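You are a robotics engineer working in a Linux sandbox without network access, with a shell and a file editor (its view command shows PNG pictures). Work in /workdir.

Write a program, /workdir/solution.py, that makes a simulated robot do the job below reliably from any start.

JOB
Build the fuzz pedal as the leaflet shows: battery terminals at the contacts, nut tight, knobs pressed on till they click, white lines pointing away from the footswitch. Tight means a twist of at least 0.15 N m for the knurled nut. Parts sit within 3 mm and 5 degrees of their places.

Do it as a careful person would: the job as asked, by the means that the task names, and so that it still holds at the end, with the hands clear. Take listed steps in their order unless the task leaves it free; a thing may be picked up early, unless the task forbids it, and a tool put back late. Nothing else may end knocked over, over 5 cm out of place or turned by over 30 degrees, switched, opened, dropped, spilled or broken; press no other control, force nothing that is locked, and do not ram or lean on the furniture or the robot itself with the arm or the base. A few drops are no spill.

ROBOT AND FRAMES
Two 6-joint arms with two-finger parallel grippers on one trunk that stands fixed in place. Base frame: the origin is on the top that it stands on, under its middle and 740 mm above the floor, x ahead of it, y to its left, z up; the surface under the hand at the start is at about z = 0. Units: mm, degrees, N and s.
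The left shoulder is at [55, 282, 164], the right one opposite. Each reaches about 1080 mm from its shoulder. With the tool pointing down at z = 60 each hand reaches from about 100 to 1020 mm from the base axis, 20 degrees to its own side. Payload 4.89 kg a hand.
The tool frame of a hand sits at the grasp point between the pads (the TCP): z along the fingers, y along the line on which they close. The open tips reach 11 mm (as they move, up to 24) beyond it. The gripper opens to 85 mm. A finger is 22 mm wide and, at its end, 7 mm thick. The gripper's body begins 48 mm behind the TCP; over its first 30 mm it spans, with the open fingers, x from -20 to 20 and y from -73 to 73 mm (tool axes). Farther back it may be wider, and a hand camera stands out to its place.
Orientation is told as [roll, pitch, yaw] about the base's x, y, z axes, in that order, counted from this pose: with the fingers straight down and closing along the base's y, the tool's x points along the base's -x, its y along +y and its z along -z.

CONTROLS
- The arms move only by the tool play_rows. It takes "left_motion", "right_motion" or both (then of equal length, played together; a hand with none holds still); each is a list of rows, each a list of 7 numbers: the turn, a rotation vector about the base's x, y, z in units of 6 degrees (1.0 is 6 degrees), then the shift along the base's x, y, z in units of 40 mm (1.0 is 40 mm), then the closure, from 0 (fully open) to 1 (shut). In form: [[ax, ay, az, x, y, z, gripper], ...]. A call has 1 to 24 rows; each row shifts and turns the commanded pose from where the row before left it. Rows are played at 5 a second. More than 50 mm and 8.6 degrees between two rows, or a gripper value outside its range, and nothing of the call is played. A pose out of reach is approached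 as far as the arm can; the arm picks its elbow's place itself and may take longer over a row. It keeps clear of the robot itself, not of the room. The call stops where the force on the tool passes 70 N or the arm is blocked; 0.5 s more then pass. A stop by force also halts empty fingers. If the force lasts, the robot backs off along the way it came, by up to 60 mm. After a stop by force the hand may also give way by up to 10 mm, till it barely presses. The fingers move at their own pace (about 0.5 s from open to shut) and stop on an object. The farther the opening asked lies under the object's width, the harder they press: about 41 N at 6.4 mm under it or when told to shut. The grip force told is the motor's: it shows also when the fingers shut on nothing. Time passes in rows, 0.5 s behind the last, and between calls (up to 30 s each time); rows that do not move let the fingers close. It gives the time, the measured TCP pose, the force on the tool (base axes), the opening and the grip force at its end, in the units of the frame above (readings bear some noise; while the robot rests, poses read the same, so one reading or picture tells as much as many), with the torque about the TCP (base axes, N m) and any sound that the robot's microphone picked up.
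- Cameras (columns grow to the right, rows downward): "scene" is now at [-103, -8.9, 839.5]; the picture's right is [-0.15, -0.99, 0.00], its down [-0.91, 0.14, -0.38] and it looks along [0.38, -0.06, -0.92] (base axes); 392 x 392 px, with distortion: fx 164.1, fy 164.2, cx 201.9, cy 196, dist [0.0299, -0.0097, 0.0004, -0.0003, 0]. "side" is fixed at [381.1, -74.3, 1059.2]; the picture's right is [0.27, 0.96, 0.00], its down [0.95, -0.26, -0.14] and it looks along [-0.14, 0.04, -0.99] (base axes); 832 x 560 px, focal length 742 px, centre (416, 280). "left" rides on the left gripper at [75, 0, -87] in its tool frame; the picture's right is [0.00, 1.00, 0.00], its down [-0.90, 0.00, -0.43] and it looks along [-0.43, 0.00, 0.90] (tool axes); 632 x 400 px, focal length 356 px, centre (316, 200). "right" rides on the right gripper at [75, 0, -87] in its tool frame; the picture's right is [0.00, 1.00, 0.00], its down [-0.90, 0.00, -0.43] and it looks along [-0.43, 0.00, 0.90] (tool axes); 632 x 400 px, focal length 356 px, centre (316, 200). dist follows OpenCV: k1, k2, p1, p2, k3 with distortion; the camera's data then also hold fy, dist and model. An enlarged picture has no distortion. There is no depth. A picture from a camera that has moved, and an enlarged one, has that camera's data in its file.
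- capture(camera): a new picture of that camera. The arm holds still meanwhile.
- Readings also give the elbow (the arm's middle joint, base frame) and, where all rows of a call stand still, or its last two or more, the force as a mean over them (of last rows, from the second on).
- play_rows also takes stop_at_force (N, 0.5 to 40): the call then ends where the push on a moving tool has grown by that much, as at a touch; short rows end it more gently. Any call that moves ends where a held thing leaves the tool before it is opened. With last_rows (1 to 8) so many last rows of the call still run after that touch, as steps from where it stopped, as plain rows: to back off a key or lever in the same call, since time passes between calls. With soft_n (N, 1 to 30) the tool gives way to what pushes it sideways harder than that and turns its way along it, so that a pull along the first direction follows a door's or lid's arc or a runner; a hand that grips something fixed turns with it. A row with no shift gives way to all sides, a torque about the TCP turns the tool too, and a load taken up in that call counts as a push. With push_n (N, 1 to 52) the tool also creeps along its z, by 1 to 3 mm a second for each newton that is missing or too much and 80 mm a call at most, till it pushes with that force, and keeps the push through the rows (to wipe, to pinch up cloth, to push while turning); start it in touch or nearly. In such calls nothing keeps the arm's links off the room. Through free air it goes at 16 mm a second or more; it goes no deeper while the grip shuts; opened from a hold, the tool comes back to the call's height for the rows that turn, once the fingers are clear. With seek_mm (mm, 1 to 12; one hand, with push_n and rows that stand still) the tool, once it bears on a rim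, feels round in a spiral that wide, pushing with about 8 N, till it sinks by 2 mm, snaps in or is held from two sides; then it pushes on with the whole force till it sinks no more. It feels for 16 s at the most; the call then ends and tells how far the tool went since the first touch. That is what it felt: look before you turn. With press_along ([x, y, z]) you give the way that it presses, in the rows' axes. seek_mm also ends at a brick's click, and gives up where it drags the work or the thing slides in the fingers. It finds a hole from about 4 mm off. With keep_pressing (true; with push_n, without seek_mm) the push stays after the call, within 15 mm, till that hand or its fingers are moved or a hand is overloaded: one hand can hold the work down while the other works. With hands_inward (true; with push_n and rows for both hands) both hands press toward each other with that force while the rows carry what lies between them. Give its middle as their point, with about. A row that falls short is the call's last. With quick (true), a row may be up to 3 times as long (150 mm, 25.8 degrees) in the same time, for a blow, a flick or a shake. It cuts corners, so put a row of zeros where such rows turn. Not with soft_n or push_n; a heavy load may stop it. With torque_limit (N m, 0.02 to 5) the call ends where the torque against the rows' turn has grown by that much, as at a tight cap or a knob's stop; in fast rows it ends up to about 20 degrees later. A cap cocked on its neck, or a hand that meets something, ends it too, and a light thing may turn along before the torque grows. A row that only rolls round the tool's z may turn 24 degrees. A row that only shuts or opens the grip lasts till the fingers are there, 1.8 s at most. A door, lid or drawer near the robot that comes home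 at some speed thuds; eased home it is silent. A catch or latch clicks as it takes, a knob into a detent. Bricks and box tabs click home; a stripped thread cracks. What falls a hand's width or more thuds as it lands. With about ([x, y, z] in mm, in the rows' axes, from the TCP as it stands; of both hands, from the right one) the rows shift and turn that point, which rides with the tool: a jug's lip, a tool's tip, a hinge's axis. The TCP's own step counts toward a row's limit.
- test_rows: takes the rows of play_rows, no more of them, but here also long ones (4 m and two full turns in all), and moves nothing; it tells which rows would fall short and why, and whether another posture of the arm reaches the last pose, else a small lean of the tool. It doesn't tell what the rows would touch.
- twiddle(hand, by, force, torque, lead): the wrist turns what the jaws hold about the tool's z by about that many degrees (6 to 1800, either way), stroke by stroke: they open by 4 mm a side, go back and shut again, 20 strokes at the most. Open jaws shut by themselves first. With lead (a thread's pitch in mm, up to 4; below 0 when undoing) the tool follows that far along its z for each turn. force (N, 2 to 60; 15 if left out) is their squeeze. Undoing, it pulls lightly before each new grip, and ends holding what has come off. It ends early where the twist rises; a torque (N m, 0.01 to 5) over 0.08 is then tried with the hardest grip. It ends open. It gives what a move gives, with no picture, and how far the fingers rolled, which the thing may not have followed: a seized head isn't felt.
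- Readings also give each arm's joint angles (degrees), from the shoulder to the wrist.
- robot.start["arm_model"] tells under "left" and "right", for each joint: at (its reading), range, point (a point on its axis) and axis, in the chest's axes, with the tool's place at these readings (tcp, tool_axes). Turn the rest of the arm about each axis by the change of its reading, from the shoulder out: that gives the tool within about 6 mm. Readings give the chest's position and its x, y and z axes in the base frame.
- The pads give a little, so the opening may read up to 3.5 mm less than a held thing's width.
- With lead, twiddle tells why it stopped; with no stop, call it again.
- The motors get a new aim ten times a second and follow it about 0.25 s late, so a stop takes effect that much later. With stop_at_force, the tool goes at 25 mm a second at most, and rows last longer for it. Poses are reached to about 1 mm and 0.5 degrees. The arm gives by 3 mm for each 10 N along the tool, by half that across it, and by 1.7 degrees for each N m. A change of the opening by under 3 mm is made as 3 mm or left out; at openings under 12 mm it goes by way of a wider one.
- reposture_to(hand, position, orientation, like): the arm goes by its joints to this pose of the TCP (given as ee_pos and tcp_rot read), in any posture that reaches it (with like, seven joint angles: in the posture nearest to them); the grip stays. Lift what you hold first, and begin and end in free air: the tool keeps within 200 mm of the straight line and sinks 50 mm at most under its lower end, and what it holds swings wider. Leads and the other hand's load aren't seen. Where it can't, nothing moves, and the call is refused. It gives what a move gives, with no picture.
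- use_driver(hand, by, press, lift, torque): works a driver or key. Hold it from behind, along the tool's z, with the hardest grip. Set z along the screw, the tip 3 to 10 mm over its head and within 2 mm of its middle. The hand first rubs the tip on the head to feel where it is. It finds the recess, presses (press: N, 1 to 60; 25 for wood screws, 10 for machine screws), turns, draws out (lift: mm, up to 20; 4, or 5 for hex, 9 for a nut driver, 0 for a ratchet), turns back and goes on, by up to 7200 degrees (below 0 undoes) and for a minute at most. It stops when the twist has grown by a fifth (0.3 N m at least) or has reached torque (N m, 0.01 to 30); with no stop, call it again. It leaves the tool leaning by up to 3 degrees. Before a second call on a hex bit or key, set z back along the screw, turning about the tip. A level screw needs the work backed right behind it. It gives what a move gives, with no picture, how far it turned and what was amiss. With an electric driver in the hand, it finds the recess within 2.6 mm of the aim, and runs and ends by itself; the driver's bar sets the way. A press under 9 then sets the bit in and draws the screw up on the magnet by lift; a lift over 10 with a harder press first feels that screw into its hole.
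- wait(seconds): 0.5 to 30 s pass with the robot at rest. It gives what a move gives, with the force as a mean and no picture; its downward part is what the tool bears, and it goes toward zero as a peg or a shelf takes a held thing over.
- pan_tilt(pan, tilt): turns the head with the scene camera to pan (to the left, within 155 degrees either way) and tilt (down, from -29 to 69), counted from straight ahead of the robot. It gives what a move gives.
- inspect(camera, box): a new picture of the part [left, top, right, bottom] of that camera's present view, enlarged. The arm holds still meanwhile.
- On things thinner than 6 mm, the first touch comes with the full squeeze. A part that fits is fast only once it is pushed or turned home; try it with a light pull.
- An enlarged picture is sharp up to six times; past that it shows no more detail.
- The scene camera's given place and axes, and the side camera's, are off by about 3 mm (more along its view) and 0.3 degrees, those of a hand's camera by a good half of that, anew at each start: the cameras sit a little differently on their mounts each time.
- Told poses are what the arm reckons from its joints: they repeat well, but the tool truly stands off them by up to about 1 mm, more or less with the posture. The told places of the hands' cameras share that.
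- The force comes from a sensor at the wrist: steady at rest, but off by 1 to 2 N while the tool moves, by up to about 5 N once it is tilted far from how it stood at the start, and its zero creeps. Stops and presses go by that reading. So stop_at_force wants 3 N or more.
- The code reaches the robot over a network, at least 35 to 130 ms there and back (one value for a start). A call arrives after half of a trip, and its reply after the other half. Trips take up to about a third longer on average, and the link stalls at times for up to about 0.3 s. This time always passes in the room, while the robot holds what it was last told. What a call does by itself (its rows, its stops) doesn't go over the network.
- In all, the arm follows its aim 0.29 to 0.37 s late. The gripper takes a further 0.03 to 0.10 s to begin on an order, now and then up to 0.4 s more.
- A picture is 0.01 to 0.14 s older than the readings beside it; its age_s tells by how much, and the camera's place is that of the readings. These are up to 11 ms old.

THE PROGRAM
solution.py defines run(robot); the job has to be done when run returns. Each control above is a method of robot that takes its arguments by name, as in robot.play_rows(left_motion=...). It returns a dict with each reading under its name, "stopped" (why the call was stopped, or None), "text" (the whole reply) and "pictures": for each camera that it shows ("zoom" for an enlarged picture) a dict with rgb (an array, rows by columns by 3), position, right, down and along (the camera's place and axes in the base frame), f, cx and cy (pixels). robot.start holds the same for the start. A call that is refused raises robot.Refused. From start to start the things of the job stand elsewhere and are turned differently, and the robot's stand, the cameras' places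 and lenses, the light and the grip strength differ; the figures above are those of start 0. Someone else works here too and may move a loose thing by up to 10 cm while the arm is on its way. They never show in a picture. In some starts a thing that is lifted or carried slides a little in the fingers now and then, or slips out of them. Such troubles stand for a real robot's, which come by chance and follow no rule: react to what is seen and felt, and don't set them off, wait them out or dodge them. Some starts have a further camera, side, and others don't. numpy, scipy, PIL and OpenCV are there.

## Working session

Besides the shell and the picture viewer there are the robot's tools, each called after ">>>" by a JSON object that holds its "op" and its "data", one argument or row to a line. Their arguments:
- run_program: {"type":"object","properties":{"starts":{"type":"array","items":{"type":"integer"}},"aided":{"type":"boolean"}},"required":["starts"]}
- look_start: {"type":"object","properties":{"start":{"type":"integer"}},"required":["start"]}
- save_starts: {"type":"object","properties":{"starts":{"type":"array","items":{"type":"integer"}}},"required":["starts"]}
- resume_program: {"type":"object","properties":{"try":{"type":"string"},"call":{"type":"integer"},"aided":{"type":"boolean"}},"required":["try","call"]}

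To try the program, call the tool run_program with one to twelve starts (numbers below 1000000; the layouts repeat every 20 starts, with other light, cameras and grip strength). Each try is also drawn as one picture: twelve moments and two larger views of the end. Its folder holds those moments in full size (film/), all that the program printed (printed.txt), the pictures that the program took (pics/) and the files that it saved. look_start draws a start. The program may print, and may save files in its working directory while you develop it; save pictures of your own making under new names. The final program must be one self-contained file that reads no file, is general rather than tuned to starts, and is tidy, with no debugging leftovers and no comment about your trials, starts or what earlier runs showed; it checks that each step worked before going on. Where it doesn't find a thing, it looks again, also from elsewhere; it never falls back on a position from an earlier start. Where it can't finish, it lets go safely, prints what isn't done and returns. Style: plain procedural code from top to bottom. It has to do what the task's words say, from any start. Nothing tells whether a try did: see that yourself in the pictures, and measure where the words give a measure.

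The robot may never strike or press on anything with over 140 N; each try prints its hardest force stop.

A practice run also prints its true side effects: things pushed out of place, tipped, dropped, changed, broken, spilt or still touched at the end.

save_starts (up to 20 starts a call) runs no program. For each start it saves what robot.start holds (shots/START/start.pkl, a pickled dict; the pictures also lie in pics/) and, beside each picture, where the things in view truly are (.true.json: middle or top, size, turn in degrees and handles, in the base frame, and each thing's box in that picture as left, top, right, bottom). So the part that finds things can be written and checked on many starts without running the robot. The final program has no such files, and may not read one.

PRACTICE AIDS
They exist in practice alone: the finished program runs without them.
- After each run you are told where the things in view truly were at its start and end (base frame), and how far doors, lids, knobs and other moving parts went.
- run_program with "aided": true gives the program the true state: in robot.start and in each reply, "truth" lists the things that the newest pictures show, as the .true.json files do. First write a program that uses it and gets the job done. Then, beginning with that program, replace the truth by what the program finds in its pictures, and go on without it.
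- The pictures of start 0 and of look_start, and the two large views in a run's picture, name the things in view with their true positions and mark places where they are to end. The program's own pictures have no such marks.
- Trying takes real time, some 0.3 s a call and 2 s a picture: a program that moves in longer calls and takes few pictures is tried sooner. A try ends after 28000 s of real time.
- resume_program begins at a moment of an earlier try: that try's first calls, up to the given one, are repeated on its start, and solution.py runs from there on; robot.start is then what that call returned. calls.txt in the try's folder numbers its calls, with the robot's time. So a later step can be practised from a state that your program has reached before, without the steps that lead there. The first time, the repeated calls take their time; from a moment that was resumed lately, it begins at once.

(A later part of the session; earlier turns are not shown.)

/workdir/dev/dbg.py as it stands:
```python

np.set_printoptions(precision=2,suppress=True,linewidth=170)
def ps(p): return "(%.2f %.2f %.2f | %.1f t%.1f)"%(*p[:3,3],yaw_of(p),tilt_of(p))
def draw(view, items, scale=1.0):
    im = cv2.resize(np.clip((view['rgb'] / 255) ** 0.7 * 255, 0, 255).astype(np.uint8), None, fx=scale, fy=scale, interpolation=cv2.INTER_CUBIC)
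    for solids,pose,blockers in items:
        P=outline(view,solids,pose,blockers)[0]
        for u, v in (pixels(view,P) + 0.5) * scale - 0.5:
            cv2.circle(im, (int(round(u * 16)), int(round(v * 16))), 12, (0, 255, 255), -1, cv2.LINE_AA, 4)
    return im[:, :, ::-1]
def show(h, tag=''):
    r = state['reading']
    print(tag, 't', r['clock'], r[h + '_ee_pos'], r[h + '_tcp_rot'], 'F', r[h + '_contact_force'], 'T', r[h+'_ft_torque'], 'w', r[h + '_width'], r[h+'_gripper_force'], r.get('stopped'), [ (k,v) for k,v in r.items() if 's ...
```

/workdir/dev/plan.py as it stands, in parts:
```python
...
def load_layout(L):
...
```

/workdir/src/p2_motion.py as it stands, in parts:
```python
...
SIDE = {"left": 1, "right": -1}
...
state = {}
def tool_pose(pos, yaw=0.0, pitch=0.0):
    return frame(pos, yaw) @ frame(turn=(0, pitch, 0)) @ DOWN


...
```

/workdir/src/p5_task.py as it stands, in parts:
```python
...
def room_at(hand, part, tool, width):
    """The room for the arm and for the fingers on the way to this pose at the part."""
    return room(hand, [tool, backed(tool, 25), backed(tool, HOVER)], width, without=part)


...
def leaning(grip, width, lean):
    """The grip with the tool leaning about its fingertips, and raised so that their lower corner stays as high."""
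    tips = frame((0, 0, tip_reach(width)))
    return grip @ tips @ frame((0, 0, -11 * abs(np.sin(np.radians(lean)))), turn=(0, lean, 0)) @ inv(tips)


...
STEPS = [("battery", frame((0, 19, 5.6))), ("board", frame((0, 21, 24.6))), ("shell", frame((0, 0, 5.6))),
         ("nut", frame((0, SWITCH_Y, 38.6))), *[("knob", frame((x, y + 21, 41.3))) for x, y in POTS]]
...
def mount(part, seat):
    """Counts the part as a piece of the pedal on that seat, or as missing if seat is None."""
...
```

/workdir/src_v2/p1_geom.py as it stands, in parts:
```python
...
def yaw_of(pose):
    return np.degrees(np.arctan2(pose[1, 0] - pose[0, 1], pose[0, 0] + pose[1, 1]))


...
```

View /tmp/m.png

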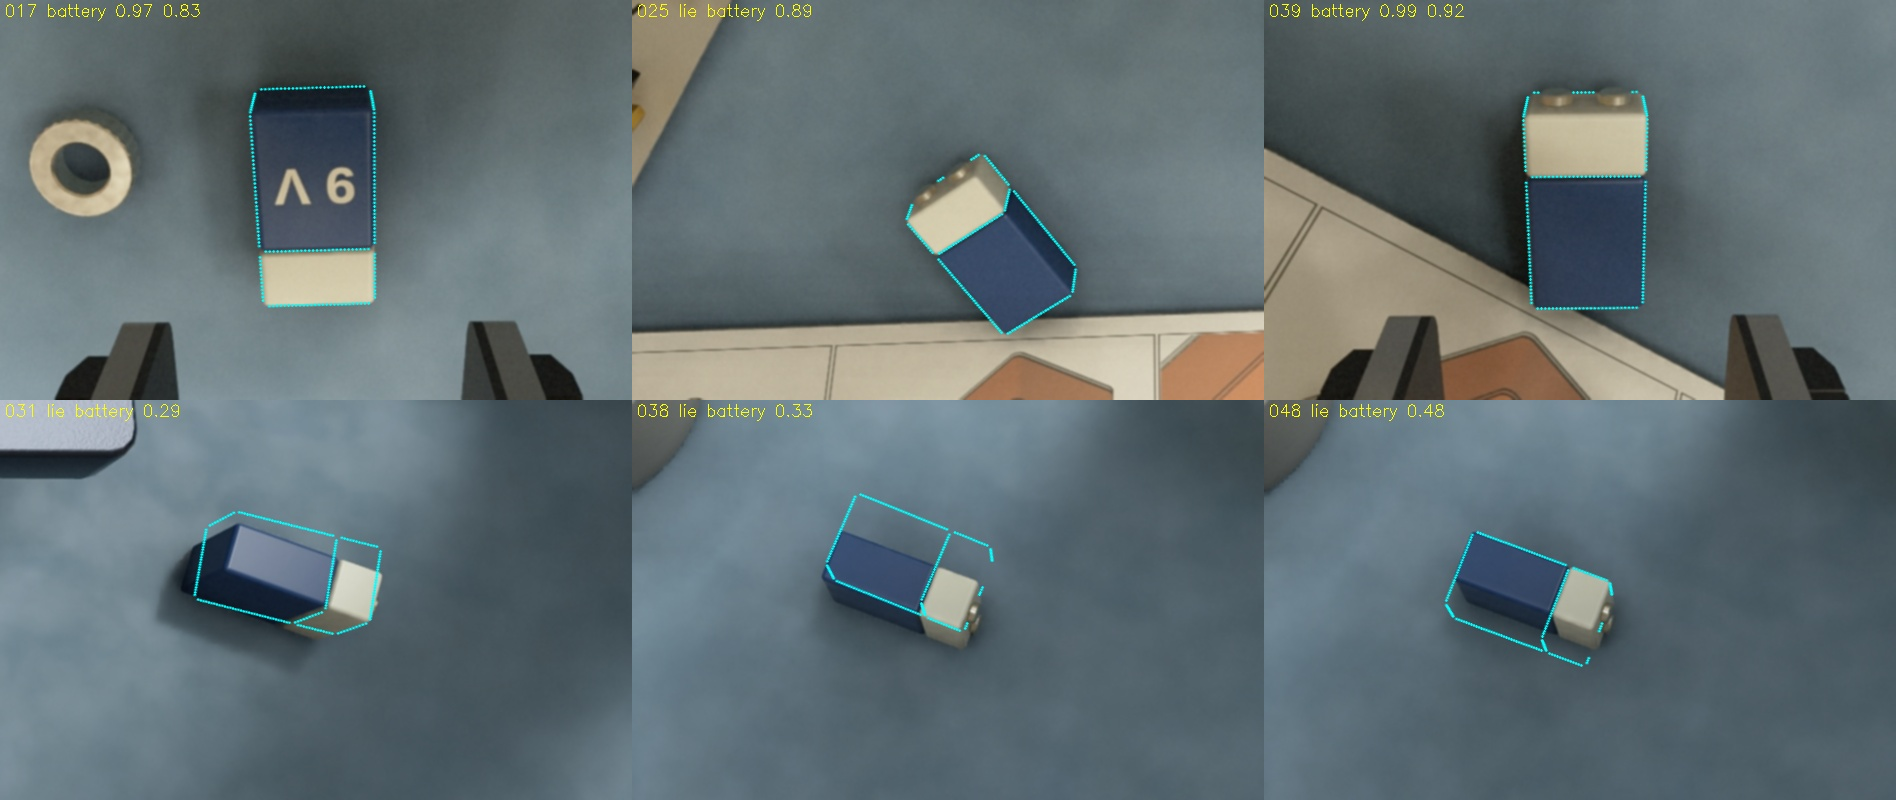

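```bash
cd /workdir && grep -H -B3 -E "left the tool|thud" runs/0[23]*/trace.txt | cut -c1-220 | head -70; cat dev/off.py
```

```text
runs/023_start0/trace.txt-258   exam chassis share 0.64 score 0.56 (275.9 -36.8 -0.7|-11.0 t0.4) moved 0.7 0.2  v080 err [ 0.1  0.2 -0.7] -0.0 tt0
runs/023_start0/trace.txt-261   . l 5 stop=4 (269.0 -74.0 80.1|97.4 t0.1) F [0.3, -0.6, -0.3] Tz 0.04 w 17.9 0.1  
runs/023_start0/trace.txt-263   . l 24 push=23 torq=0.1 (269.2 -74.4 76.8|177.6 t0.2) F [-3.4, 7.7, 23.1] Tz 0.04 w 15.2 4.7  
runs/023_start0/trace.txt:264   . l 1 (269.2 -74.1 77.7|177.6 t0.2) F [-0.2, -0.4, -0.5] Tz 0.01 w 17.9 0.0 STOP stopped in row 1 (left hand): the held thing left the tool;  
--
runs/023_start0/trace.txt-333   . l 7 stop=4 (270.9 -76.8 74.0|97.0 t0.4) F [0.2, -0.6, 0.1] Tz 0.05 w 17.6 0.1  
runs/023_start0/trace.txt-335   . l 24 push=40 (271.0 -81.9 71.2|67.9 t1.0) F [-9.6, -9.1, 39.9] Tz 0.35 w 18.9 4.4  
runs/023_start0/trace.txt-339   . l 24 push=48 (270.8 -80.7 71.6|68.0 t0.4) F [-9.2, -2.2, 48.8] Tz 0.45 w 15.6 5.5  
runs/023_start0/trace.txt:340   . l 1 (271.5 -76.7 71.6|67.1 t0.0) F [0.4, -0.6, -0.2] Tz 0.0 w 17.9 0.1 STOP stopped in row 1 (left hand): the held thing left the tool;  
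runs/023_start0/trace.txt-343   . l 24 push=48 (271.2 -80.8 71.5|68.4 t0.6) F [-10.0, -4.0, 48.2] Tz 0.44 w 15.2 5.5  
runs/023_start0/trace.txt:344   . l 1 (271.8 -76.9 71.8|67.5 t0.2) F [0.1, -0.4, 0.0] Tz 0.02 w 16.8 0.0 STOP stopped in row 1 (left hand): the held thing left the tool;  
--
runs/024_start40/trace.txt-245   exam chassis share 0.65 score 0.80 (280.8 -40.2 0.1|-10.2 t0.0) n474  moved 1.6 0.2  v064 err [ 1.8 -1.2  0.1] -1.2 tt0
runs/024_start40/trace.txt-248   . l 7 stop=4 (274.3 -77.8 75.4|-52.5 t0.1) F [-1.1, -0.3, 1.5] Tz -0.02 w 17.5 0.1  
runs/024_start40/trace.txt-250   . l 24 push=32 (276.3 -81.4 71.9|-82.1 t0.5) F [-3.0, -3.1, 31.7] Tz 0.18 w 14.4 2.8  
runs/024_start40/trace.txt:251   . l 1 (274.3 -77.8 72.0|-82.4 t0.1) F [-0.4, -0.4, 1.2] Tz -0.01 w 17.5 0.6 STOP stopped in row 1 (left hand): the held thing left the tool;  
runs/024_start40/trace.txt-254   . l 24 push=40 (274.7 -82.2 71.9|-81.9 t0.5) F [-6.2, -3.3, 39.1] Tz 0.27 w 16.7 3.5  
runs/024_start40/trace.txt-258   . l 24 push=48 (275.1 -81.8 72.0|-81.8 t0.9) F [-5.1, -3.6, 48.1] Tz 0.39 w 15.6 4.2  
runs/024_start40/trace.txt:259   . l 1 (273.5 -77.8 71.9|-82.3 t0.2) F [-0.5, -0.6, 1.4] Tz -0.02 w 18.2 0.3 STOP stopped in row 1 (left hand): the held thing left the tool;  
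runs/024_start40/trace.txt-262   . l 24 push=48 (275.4 -81.9 71.9|-81.9 t0.7) F [-4.7, -2.7, 49.5] Tz 0.26 w 15.6 4.8  
runs/024_start40/trace.txt:263   . l 1 (273.9 -78.5 71.8|-82.4 t0.1) F [-0.7, -0.7, 0.9] Tz -0.02 w 17.9 0.1 STOP stopped in row 1 (left hand): the held thing left the tool;  
--
runs/024_start41/trace.txt-176   exam chassis share 0.67 score 0.78 (216.3 -64.1 -0.1|-147.2 t0.0) n479  moved 2.9 0.1  v060 err [-0.7 -1.1 -0.1] -0.2 tt0
runs/024_start41/trace.txt-179   . l 5 stop=4 (196.3 -31.6 79.9|93.5 t0.2) F [-0.1, 0.4, 0.4] Tz 0.01 w 18.3 0.1  
runs/024_start41/trace.txt-181   . l 24 push=23 torq=0.1 (196.9 -32.2 76.4|173.3 t0.4) F [-1.9, 3.8, 22.2] Tz 0.03 w 20.4 2.6  
runs/024_start41/trace.txt:182   . l 1 (196.4 -31.4 77.2|173.3 t0.3) F [0.4, -0.1, 1.0] Tz 0.0 w 18.3 0.0 STOP stopped in row 1 (left hand): the held thing left the tool;  
--
runs/024_start41/trace.txt-220   exam chassis share 0.66 score 0.73 (216.7 -65.7 -0.1|-147.2 t0.0) n476  moved 1.1 0.1  v062 err [-1.3 -1.7 -0.1] -0.2 tt0
runs/024_start41/trace.txt-223   . l 7 stop=4 (195.4 -34.2 75.5|93.6 t0.2) F [-0.5, 0.5, 0.1] Tz 0.03 w 18.3 0.0  
runs/024_start41/trace.txt-225   . l 24 push=23 torq=0.1 (196.7 -33.3 72.0|173.6 t0.3) F [0.8, 6.7, 21.9] Tz 0.02 w 19.5 3.2  
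runs/024_start41/trace.txt:226   . l 1 (195.8 -33.3 72.8|173.6 t0.3) F [0.1, 0.2, 1.4] Tz 0.01 w 17.7 0.1 STOP stopped in row 1 (left hand): the held thing left the tool;  
--
runs/024_start41/trace.txt-236   exam chassis share 0.76 score 0.85 (217.6 -63.2 -0.1|-146.9 t0.0) n480  moved 2.6 0.3  v063 err [-0.4  0.8 -0.1] -0.9 tt0
runs/024_start41/trace.txt-239   . l 7 stop=4 (197.0 -31.2 75.0|-56.3 t0.1) F [-0.2, 0.1, 0.5] Tz -0.01 w 17.7 0.1  
runs/024_start41/trace.txt-241   . l 24 push=32 (198.0 -35.2 71.3|-86.3 t0.8) F [-2.1, -6.4, 29.5] Tz 0.2 w 19.5 2.4  
runs/024_start41/trace.txt:242   . l 1 (197.1 -32.3 72.0|-86.3 t0.2) F [-0.4, -0.2, 0.6] Tz -0.02 w 17.7 0.2 STOP stopped in row 1 (left hand): the held thing left the tool;  
runs/024_start41/trace.txt-245   . l 24 push=40 (197.9 -35.7 72.0|-86.1 t0.6) F [-4.1, -2.1, 39.0] Tz 0.29 w 15.6 1.4  
runs/024_start41/trace.txt-249   . l 24 push=48 (197.9 -35.3 72.1|-86.1 t0.6) F [-6.2, -0.4, 51.6] Tz 0.27 w 12.9 8.9  
runs/024_start41/trace.txt:250   . l 1 (196.9 -31.4 72.0|-86.5 t0.1) F [-0.3, 0.5, -0.3] Tz -0.01 w 18.9 0.1 STOP stopped in row 1 (left hand): the held thing left the tool;  
--
runs/024_start41/trace.txt-259   exam chassis share 0.71 score 0.81 (217.6 -63.3 -0.1|-147.6 t0.0) n479  moved 0.1 0.7  v064 err [-0.3  1.7 -0.1] -0.6 tt0
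runs/024_start41/trace.txt-262   . l 7 stop=4 (197.1 -31.7 75.2|-56.5 t0.1) F [-0.8, 0.2, 0.9] Tz 0.03 w 17.7 0.0  
runs/024_start41/trace.txt-264   . l 24 push=48 (198.1 -35.3 71.4|-86.3 t0.8) F [-5.6, -1.5, 48.2] Tz 0.17 w 20.4 3.5  
runs/024_start41/trace.txt:265   . l 1 (197.7 -32.4 72.0|-86.3 t0.4) F [-0.5, -0.7, 0.8] Tz -0.01 w 17.7 0.1 STOP stopped in row 1 (left hand): the held thing left the tool;  
runs/024_start41/trace.txt-268   . l 24 push=48 (198.5 -36.0 71.7|-86.2 t0.5) F [-5.0, -0.7, 54.4] Tz 0.23 w 18.3 9.5  
runs/024_start41/trace.txt:269   . l 1 (197.4 -31.7 72.6|-86.5 t0.1) F [-0.8, -0.7, 0.2] Tz 0.0 w 18.0 0.1 STOP stopped in row 1 (left hand): the held thing left the tool;  
runs/024_start41/trace.txt-272   . l 24 push=48 (198.3 -34.9 71.2|-86.0 t0.7) F [-5.9, 0.4, 50.0] Tz 0.21 w 22.8 7.0  
runs/024_start41/trace.txt:273   . l 1 (197.2 -31.0 71.8|-86.5 t0.1) F [0.1, -0.3, 0.7] Tz -0.02 w 17.7 0.1 STOP stopped in row 1 (left hand): the held thing left the tool;  
runs/024_start41/trace.txt-276   . l 24 push=48 (198.4 -34.7 71.0|-86.0 t0.5) F [-3.8, 1.9, 50.9] Tz 0.24 w 20.4 8.5  
runs/024_start41/trace.txt:277   . l 1 (196.9 -31.4 72.5|-86.5 t0.3) F [-0.3, 0.1, 0.0] Tz 0.02 w 17.7 0.1 STOP stopped in row 1 (left hand): the held thing left the tool;  
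--
runs/028_start43/trace.txt-290    . r 8 (379.0 -75.7 71.6|70.5 t0.5) F [-3.3, -0.7, 30.7] Tz 0.03 w 11.5 3.6  
runs/028_start43/trace.txt-291    . r 5 (378.9 -75.9 71.5|70.5 t0.9) F [-4.8, 2.8, 52.4] Tz 0.01 w 11.5 3.3  
runs/028_start43/trace.txt-292    . r 24 (378.7 -76.6 71.4|27.0 t0.8) F [-4.2, -2.9, 53.2] Tz 0.4 w 11.5 3.9  
runs/028_start43/trace.txt:293    . r 3 (379.5 -75.1 74.7|26.8 t0.0) F [0.0, -0.8, -0.4] Tz -0.01 w 13.7 0.2 STOP stopped in row 3 (right hand): the held thing left the tool; 
--
runs/028_start43/trace.txt-295    . r 8 (379.8 -75.9 71.7|70.4 t0.4) F [-2.4, -1.4, 30.2] Tz -0.03 w 14.1 1.1  
runs/028_start43/trace.txt-296    . r 6 (379.8 -76.2 71.7|70.5 t0.9) F [-1.8, 3.3, 51.7] Tz 0.0 w 14.5 3.1  
runs/028_start43/trace.txt-297    . r 24 (378.8 -77.1 71.6|27.5 t0.7) F [-4.6, -0.6, 52.8] Tz 0.44 w 11.5 3.9  
runs/028_start43/trace.txt:298    . r 3 (379.7 -75.6 74.6|27.4 t0.3) F [0.3, -1.0, -0.5] Tz 0.0 w 14.1 0.0 STOP stopped in row 3 (right hand): the held thing left the tool; 
--
runs/028_start44/trace.txt-232   . l 24 push=23 torq=0.1 (211.7 -111.0 76.7|170.0 t0.2) F [-2.7, 3.2, 24.3] Tz 0.03 w 14.4 0.5  
runs/028_start44/trace.txt-237   . l 24 push=23 torq=0.1 (211.6 -111.2 75.7|169.8 t0.4) F [-2.6, 4.3, 21.5] Tz 0.04 w 16.8 1.4  
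runs/028_start44/trace.txt-242   . l 24 push=23 torq=0.1 (211.8 -111.8 74.9|170.1 t0.3) F [0.4, 0.1, 19.1] Tz 0.02 w 16.4 0.0  
runs/028_start44/trace.txt:243   . l 1 (211.6 -111.1 75.1|170.0 t0.3) F [0.1, 0.9, 0.7] Tz 0.0 w 17.9 0.0 STOP stopped in row 1 (left hand): the held thing left the tool;  
--
runs/028_start44/trace.txt-302    . l 8 (213.8 -110.8 71.4|-50.3 t0.6) F [-1.5, 0.8, 27.8] Tz 0.01 w 14.4 1.0  
runs/028_start44/trace.txt-303    . l 6 (213.9 -110.6 71.4|-50.1 t0.8) F [-0.9, 2.2, 52.9] Tz -0.01 w 12.3 13.6  
runs/028_start44/trace.txt-304    . l 24 (212.5 -112.0 71.4|-93.5 t0.9) F [-4.6, -3.2, 51.9] Tz 0.33 w 10.4 4.6  
runs/028_start44/trace.txt:305    . l 3 (213.1 -112.1 74.5|-93.4 t0.3) F [-0.2, 1.1, 0.1] Tz 0.0 w 14.0 0.0 STOP stopped in row 3 (left hand): the held thing left the tool;  
import pickle,sys,glob,json
for f in sorted(glob.glob('src/p[1-3]*.py'))+['dev/dbg.py']: exec(open(f).read())
```

```bash
cd /workdir && ls runs/00[1-6]* | head -40; ls pics | head; ls dev
```

```text
runs/002_start0:
calls.txt
film
film.png
pics
printed.txt
solution.py

runs/003_start0:
calls.txt
film
film.png
pics
printed.txt
solution.py
v_battery_0.pkl
v_battery_0.png
v_battery_1.pkl
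v_battery_1.png
v_battery_2.pkl
v_battery_2.png
v_battery_3.pkl
v_battery_3.png
v_battery_4.pkl
v_battery_4.png
v_board_0.pkl
v_board_0.png
v_board_1.pkl
v_board_1.png
v_board_2.pkl
v_board_2.png
v_board_3.pkl
v_board_3.png
v_board_4.pkl
v_board_4.png
v_chassis_0.pkl
v_chassis_0.png
v_chassis_1.pkl
v_chassis_1.png
v_chassis_2.pkl
b.png
f20.png
f21.png
f22.png
leaflet.png
m.png
m1.png
m2.png
o_battery_0.png
o_battery_1.png
base.py
chk.py
cons.py
data.py
dbg.py
e1.py
e2.py
e3.py
e4.py
e5.py
fing.py
fing2.py
fing3.py
geo.py
lens.py
m1.py
mont.py
n1.py
off.py
ortho.py
plan.py
probe.py
replay.py
s1.py
sub.py
sum.sh
t0.py
t1.py
t2.py
t3.py
t4.py
t5.py
t6.py
t6lib.py
trace.py
tri.py
vis.py
x1.py
x2.py
x3.py
x4.py
xlib.py
```

```bash
cd /workdir && grep -H -E "thud|w 0.0 .*left the tool" runs/0[23]*/trace.txt | cut -c1-220 | head -20
```

```text
runs/028_start46/trace.txt:484   . l 9 (286.9 14.0 118.5|-53.9 t0.7) F [-0.3, -0.2, 0.9] Tz 0.0 w 0.0 20.8 STOP stopped in row 6 (left hand): the held thing left the tool;  
runs/031_start52/trace.txt:61   . r 10 (441.1 60.6 135.7|147.4 t0.2) F [-0.6, 0.0, -0.2] Tz -0.02 w 0.0 34.7 STOP stopped in row 10 (right hand): the held thing left the tool heard: thud
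runs/031_start53/trace.txt:64   . r 24 (131.1 165.5 107.4|130.6 t0.3) F [0.1, 0.5, -0.2] Tz 0.0 w 0.0 17.5 STOP stopped in row 5 (right hand): the held thing left the tool; 
runs/031_start57/trace.txt:54   . l 9 (118.0 54.0 109.9|-123.2 t0.2) F [0.2, 0.2, -0.2] Tz 0.0 w 0.0 35.4 STOP stopped in row 4 (left hand): the held thing left the tool;  
```

View /workdir/pics/leaflet.png

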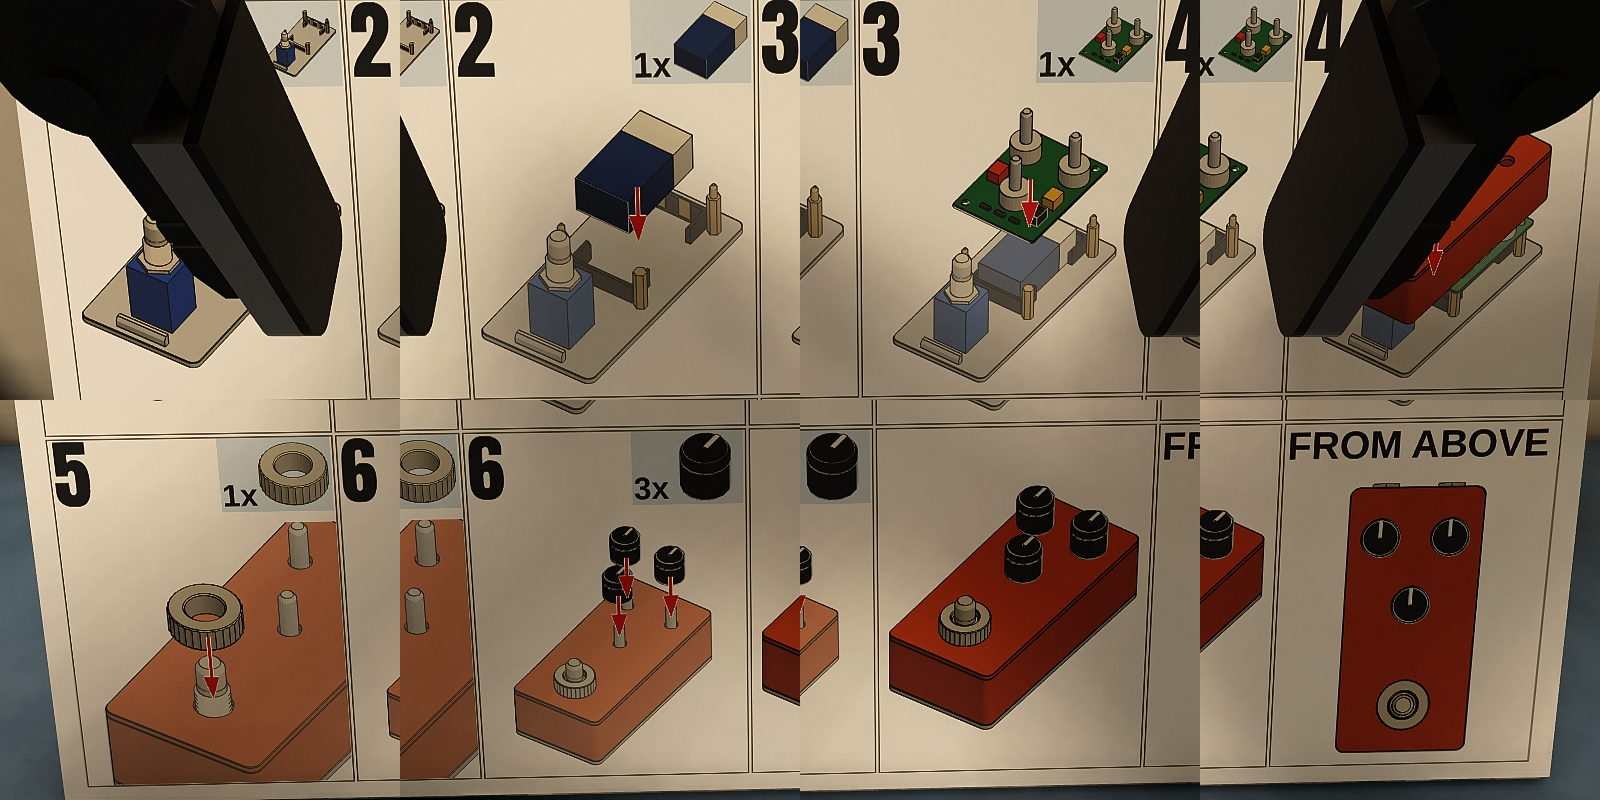

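```bash
cd /workdir && grep -H " held moved" runs/0{24,28,31}*/trace.txt | awk '{for(i=1;i<=NF;i++) if($i=="moved" && ($(i+1)>1.5||$(i+2)>3)) print}' | cut -c1-190 | head -50; sed -n 20,45p runs/031_start53/trace.txt | cut -c1-190;  sed -n 20,36p runs/031_start57/trace.txt | cut -c1-190
```

```text
runs/024_start40/trace.txt:116   exam shell share 1.00 score 0.93 (194.6 -45.8 93.5|-11.3 t0.4) n260 held moved 10.1 0.2  v041 err [ 0.7 -1.7  1. ] -0.3 tt0
runs/024_start40/trace.txt:128   exam shell share 0.99 score 0.94 (352.3 -78.0 88.0|-10.8 t0.3) n316 held moved 5.4 0.1  v045 err [ 0.3 -1.  -0.5] 0.2 tt0
runs/024_start41/trace.txt:56   exam battery share 0.96 score 0.81 (262.4 -58.5 105.3|-146.3 t0.3) n164 held moved 2.3 0.3  v024 err [ 0.1  0.4 -2. ] -0.3 tt0
runs/024_start41/trace.txt:116   exam shell share 0.93 score 0.88 (283.7 -16.8 101.8|-146.3 t0.2) n261 held moved 1.9 0.3  v042 err [-0.2  1.2 -1.7] -0.3 tt0
runs/024_start42/trace.txt:56   exam battery share 0.94 score 0.62 (495.3 104.4 104.7|-160.6 t1.6) n142 held moved 2.9 1.6  v024 err [ 0.6 -1.5 -2.5] -0.6 tt0
runs/024_start42/trace.txt:147   exam nut share 0.29 score 0.23 (445.6 91.0 112.6|-159.9 t0.2) n117 held moved 3.0 0.0 FAIL v051 err [0.6 1.  3.1] -7.9 tt0
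runs/024_start42/trace.txt:167   exam nut share 0.33 score 0.20 (444.9 90.3 115.1|-160.3 t0.4) n116 held moved 5.7 0.0 FAIL v056 err [-0.1  1.4  5.6] -8.3 tt0
runs/024_start42/trace.txt:187   exam nut share 0.32 score 0.21 (444.7 90.6 112.3|-160.3 t0.0) n117 held moved 2.6 0.0 FAIL v061 err [-0.3  1.6  2.8] -8.3 tt0
runs/024_start42/trace.txt:227   exam nut share 0.31 score 0.20 (444.9 90.0 111.7|-160.3 t0.1) n116 held moved 2.6 0.0 FAIL v071 err [-0.1  1.   3.2] -9.3 tt0
runs/024_start42/trace.txt:247   exam nut share 0.33 score 0.18 (444.8 90.8 115.1|-160.3 t0.0) n114 held moved 5.8 0.0 FAIL v076 err [-0.2  0.8  5.6] -13.3 tt1
runs/024_start42/trace.txt:267   exam nut share 0.28 score 0.18 (445.0 89.7 112.3|-160.3 t0.0) n114 held moved 2.6 0.0 FAIL v081 err [0.  0.7 1.8] -14.3 tt1
runs/024_start42/trace.txt:307   exam nut share 0.34 score 0.19 (445.7 90.9 114.8|-159.9 t0.3) n114 held moved 5.9 0.0 FAIL v091 err [0.7 0.9 5.3] -14.9 tt0
runs/024_start42/trace.txt:347   exam nut share 0.30 score 0.18 (444.8 89.6 112.9|-160.4 t0.0) n113 held moved 2.9 0.0 FAIL v101 err [0.8 0.6 2.4] -14.4 tt1
runs/024_start42/trace.txt:367   exam nut share 0.33 score 0.19 (445.5 91.2 115.1|-160.4 t0.0) n114 held moved 5.8 0.0 FAIL v106 err [0.5 1.2 5.6] -15.4 tt0
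runs/028_start43/trace.txt:82   exam board share 0.38 score 0.24 (438.0 -144.9 95.3|-79.0 t9.1) n448 held moved 3.8 8.7 FAIL v029 err [-1.2 -2.7 -3.3] 9.0 tt4
runs/028_start44/trace.txt:95   exam battery share 0.93 score 0.75 (178.9 -90.6 105.7|135.4 t0.3) n147 held moved 1.8 0.3  v044 err [ 0.9  1.6 -1.5] 0.4 tt0
runs/028_start46/trace.txt:54   exam battery share 0.95 score 0.76 (403.0 -29.7 105.3|-115.6 t1.8) n145 held moved 3.5 1.7  v022 err [ 1.  -1.  -2.9] -0.6 tt0
runs/028_start46/trace.txt:125   exam shell share 0.93 score 0.90 (351.9 -137.9 101.6|-115.3 t0.2) n250 held moved 2.3 0.5  v044 err [ 0.9  0.1 -2.9] -0.3 tt0
runs/028_start47/trace.txt:58   exam battery share 0.97 score 0.68 (408.7 -82.1 104.4|-78.2 t2.7) n145 held moved 4.0 2.6  v026 err [ 1.5  0.1 -2.8] -0.2 tt0
runs/028_start47/trace.txt:130   exam shell share 0.90 score 0.87 (377.1 -49.1 101.1|-78.7 t0.2) n250 held moved 1.8 0.3  v048 err [ 1.1 -0.1 -1.4] 0.3 tt0
runs/031_start49/trace.txt:92   exam battery share 0.98 score 0.66 (123.9 -294.4 101.2|-88.1 t1.4) n126 held moved 6.3 1.5  v042 err [-0.  -0.4  0. ] -0.1 tt2
runs/031_start49/trace.txt:122   exam board share 0.90 score 0.56 (109.3 -254.6 97.3|-85.9 t3.0) n380 held moved 1.3 3.5  v051 err [ 0.5 -0.6  0.9] 0.1 tt3
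runs/031_start52/trace.txt:146   exam board share 0.85 score 0.81 (423.3 25.8 38.8|58.3 t3.4) n384 held moved 1.8 3.3  v053 err [ 0.  -0.7  0.4] 0.3 tt3
runs/031_start52/trace.txt:387   exam knob share 0.80 score 0.65 (442.8 14.4 103.7|46.4 t0.1) n72 held moved 0.0 10.8  v102 err [-0.2 -0.6 -1.1] 13.4 tt0
runs/031_start52/trace.txt:390   exam knob share 0.93 score 0.89 (401.9 23.0 64.9|47.1 t0.1) n71 held moved 0.1 10.2  v103 err [-0.1 -0.  -0.8] 3.1 tt0
runs/031_start53/trace.txt:116   exam battery share 0.78 score 0.80 (190.7 16.5 104.1|64.2 t1.1) n143 held moved 2.9 1.0  v045 err [-0.2  0.  -0.1] 0.2 tt2
runs/031_start53/trace.txt:191   exam shell share 0.96 score 0.92 (230.9 42.5 64.6|64.8 t0.3) n253 held moved 4.5 0.5  v066 err [0.8 0.4 0.1] -0.2 tt0
runs/031_start54/trace.txt:57   exam battery share 0.92 score 0.86 (388.1 -101.7 106.4|178.3 t2.0) n144 held moved 1.8 1.7  v023 err [ 0.1 -1.6 -1.9] 0.3 tt0
39 > install battery (0.0 19.0 5.6|0.0 t0.0) t=27
47  > level_lens right (212.3 54.2 32.7|-26.0 t0.0) t=39
50   exam chassis share 0.83 score 0.90 (228.6 43.1 -0.0|63.9 t0.0) n759  moved 3.1 0.0  v018 err [ 0.6  0.1 -0. ] -0.1 tt0
51   exam chassis share 0.87 score 0.90 (228.7 42.7 0.1|64.0 t0.0) n758  moved 0.4 0.0  v019 err [ 0.7 -0.3  0.1] -0.0 tt0
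51  > pick_up right battery (0.0 1.8 27.1|-90.0 t0.0) 26.5 46.5 t=42
55   exam battery share 1.00 score 0.88 (115.7 176.2 -0.0|-124.4 t0.0) n179  moved 3.5 0.4  v020 err [-0.3  0.5 -0.3] -0.4 tt0
57   . r 3 stop=6 (118.1 175.3 56.1|145.5 t0.1) F [0.1, 0.3, 0.8] Tz 0.04 w 46.0 0.0  
58   . r 10 stop=6 (117.5 175.4 26.7|145.5 t0.1) F [0.0, -0.2, 0.3] Tz 0.01 w 46.0 0.0  
59   exam battery share 1.00 score 0.83 (115.7 176.4 0.0|-124.5 t0.0) n180  moved 0.2 0.0  v021 err [-0.3  0.7 -0.2] -0.5 tt0
61   exam battery share 0.98 score 0.87 (115.9 176.4 0.0|-124.4 t0.0) n129  moved 0.2 0.0  v022 err [-0.1 -0.3 -0.2] -0.4 tt0
62  > put_on right (0.0 19.0 5.6|0.0 t0.0) t=58
64   . r 24 (131.1 165.5 107.4|130.6 t0.3) F [0.1, 0.5, -0.2] Tz 0.0 w 0.0 17.5 STOP stopped in row 5 (right hand): the held thing left the tool; 
64   < travel right (268.6 68.0 135.0|-26.1 t0.1) = False
67   exam chassis share 0.80 score 0.89 (228.6 42.9 -0.0|64.0 t0.0) n707  moved 0.2 0.1  v023 err [ 0.6 -0.1 -0. ] 0.0 tt0
67   < check_hold right = False
67  < put_on = False
67  > put_aside right t=66
69  > sits right battery (0.0 19.0 5.6|0.0 t0.0) 4 t=69
72   exam chassis share 0.73 score 0.74 (228.9 42.8 -0.0|64.0 t0.0) n827  moved 0.3 0.0  v024 err [ 0.9 -0.2 -0. ] -0.0 tt0
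73   exam battery share 0.59 score 0.22 (211.9 50.8 4.9|64.1 t1.0) n181  moved 0.8 1.0 FAIL v025 err [  93.8 -124.5    4.6] -170.9 tt0
73  < sits = False
73  > survey right t=70
76   whole v026
77   lie board 0.67 (293.9 325.7 2.0|-177.6 t0.5) v027 err [-0.1 -0.2  1.6] 0.4 tt0
78   lie battery 0.14 (256.8 218.3 -0.0|-73.0 t0.0) v028 err [141.   42.7  -0.3] 52.0 tt0
79   lie nut 0.93 (271.3 219.9 0.0|0.0 t0.0) v029 err [ 0.3 -0.1 -0.5] 8.0 tt0
40   exam chassis share 0.87 score 0.87 (142.0 -110.9 -0.0|-4.2 t0.0) n769  moved 2.0 0.1  v016 err [-0.  -0.9 -0. ] -0.2 tt0
41   exam chassis share 0.90 score 0.87 (141.8 -110.9 -0.7|-4.2 t0.0) n770  moved 0.7 0.0  v017 err [-0.2 -0.9 -0.7] -0.2 tt0
41  > pick_up left battery (0.0 1.8 27.1|-90.0 t0.0) 26.5 46.5 t=29
45   exam battery share 1.00 score 0.92 (103.5 91.9 -0.0|-39.4 t0.0) n179  moved 3.1 0.4  v018 err [-0.7 -1.1 -0.3] -0.4 tt0
47   . l 4 stop=6 (104.8 93.6 56.7|-129.5 t0.1) F [1.1, -0.2, 0.1] Tz 0.01 w 46.5 0.2  
48   . l 10 stop=6 (104.8 93.6 26.7|-129.5 t0.1) F [0.9, -0.3, 0.3] Tz 0.01 w 46.5 0.0  
49   exam battery share 0.98 score 0.79 (103.6 92.5 -0.0|-39.3 t0.0) n181  moved 0.6 0.1  v019 err [-0.7 -0.5 -0.3] -0.3 tt0
51   exam battery share 0.98 score 0.91 (103.8 92.1 0.0|-40.1 t0.0) n127  moved 0.5 0.8  v020 err [-0.4  0.  -0.2] -0.1 tt0
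52  > put_on left (0.0 19.0 5.6|0.0 t0.0) t=41
54   . l 9 (118.0 54.0 109.9|-123.2 t0.2) F [0.2, 0.2, -0.2] Tz 0.0 w 0.0 35.4 STOP stopped in row 4 (left hand): the held thing left the tool;  
54   < travel left (180.3 -138.4 135.0|-93.6 t0.1) = False
57   exam chassis share 0.85 score 0.83 (141.9 -110.5 -0.0|-4.2 t0.0) n708  moved 0.4 0.0  v021 err [-0.1 -0.5 -0. ] -0.2 tt0
57   < check_hold left = False
57  < put_on = False
57  > put_aside left t=45
59  > sits left battery (0.0 19.0 5.6|0.0 t0.0) 4 t=48
62   exam chassis share 0.79 score 0.72 (142.0 -110.8 -0.0|-4.2 t0.0) n831  moved 0.3 0.0  v022 err [ 0.  -0.8 -0. ] -0.2 tt0
```

```bash
cd /workdir && cp -r src src_v3 && cat > /tmp/a.py <<'E'
import sys; sys.argv=['x']; __name__='m'
exec(open('dev/plan.py').read())
parts=load_layout(16)
for p in parts: print(p['name'],p['pose'][:2,3],round(yaw_of(p['pose'])))
ped=state['pedal']
for name,seat in STEPS[:2]:
    mount([p for p in parts if p['name']==name][0],seat)
sh=[p for p in parts if p['name']=='shell'][0]
goal=ped['pose']@STEPS[2][1]
for hand in SIDE:
  for y in (-35,-20,0,20,35):
    for yaw in (90,-90):
      out=[]
      for lean in (0,-12,12,-25,25):
        g=leaning(tool_pose((0,y,31),yaw),58,lean)
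        out.append('%4.0f/%4.0f|%4.0f'%(*room_at(hand,sh,goal@g,64),room_at(hand,sh,sh['pose']@g,70)[0]))
      print(hand,y,yaw,'  '.join(out))
E
python3 /tmp/a.py; python3 dev/plan.py 16; ls shots/16/pics
```

```text
chassis [132. -28.] -25
battery [247. 274.] -62
board [163. 157.] 117
shell [ 337. -276.] -157
nut [435.  88.] -9
knob [322. -50.] 49
knob [ 216. -154.] 52
knob [ 471. -270.] -57
left -35 90  -15/  15|  40    -3/  15|  41   -19/  14|  41     9/  16|  40   -16/  13|  40
left -35 -90  -15/  15|-inf   -19/  14|-inf    -3/  15|-inf   -16/  13|-inf     9/  16|-inf
left -20 90  -19/   7|  40   -13/   7|  41   -16/   7|  41    -3/   8|  40   -11/   7|  40
left -20 -90  -19/   7|-inf   -16/   7|-inf   -13/   7|-inf   -11/   7|-inf    -3/   8|-inf
left 0 90  -15/   7|  40   -19/   7|  41    -9/   7|  41   -15/   7|  40    -1/   7|-inf
left 0 -90  -15/   7|-inf    -9/   7|-inf   -19/   7|-inf    -1/   7|-inf   -15/   7|-inf
left 20 90   -9/   7|  40   -14/   7|  41     1/   7|  41   -22/   7|  40    12/   7|-inf
left 20 -90   -9/   7|-inf     1/   7|-inf   -14/   7|-inf    12/   7|-inf   -22/   7|-inf
left 35 90   -1/   7|  40    -9/   7|  41    12/   7|  41   -18/   7|  40    24/   7|-inf
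left 35 -90   -1/   7|-inf    12/   7|-inf    -9/   7|-inf    24/   7|-inf   -18/   7|-inf
right -35 90  -15/  15|  40   -56/  15|  23   -19/  14|  41   -95/  16|  34   -16/  13|  16
right -35 -90 -inf/-inf|  40  -inf/-inf|  41  -inf/-inf|  23  -inf/-inf|  16  -inf/-inf|  34
right -20 90  -19/   7|  40   -38/   7|  26   -16/   7|  41   -72/   8|  32   -11/   7|   7
right -20 -90 -inf/-inf|  40  -inf/-inf|  41  -inf/-inf|  26  -inf/-inf|   7  -inf/-inf|  32
right 0 90  -15/   7|  40   -19/   7|  30    -9/   7|  37   -44/   7|  30    -1/   7|  -5
right 0 -90 -inf/-inf|  40  -inf/-inf|  37  -inf/-inf|  30  -inf/-inf|  -5  -inf/-inf|  30
right 20 90   -9/   7|  40   -14/   7|  37     1/   7|  26   -22/   7|  30    12/   7| -17
right 20 -90 -inf/-inf|  40  -inf/-inf|  26  -inf/-inf|  37  -inf/-inf| -17  -inf/-inf|  30
right 35 90   -1/   7|  40    -9/   7|  41    12/   7|  17   -18/   7|  31    24/   7| -26
right 35 -90 -inf/-inf|  40  -inf/-inf|  17  -inf/-inf|  41  -inf/-inf| -26  -inf/-inf|  31
16 ped(132,-28,-25) battery:2r board:9l shell:0!(337,-276,-157) shift 84 nut:16l turn29 knob:40l knob:20l knob:41l
000_left.json
000_left.png
000_left.true.json
000_right.json
000_right.png
000_right.true.json
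000_scene.json
000_scene.png
000_scene.true.json
000_side.json
000_side.png
000_side.true.json
```

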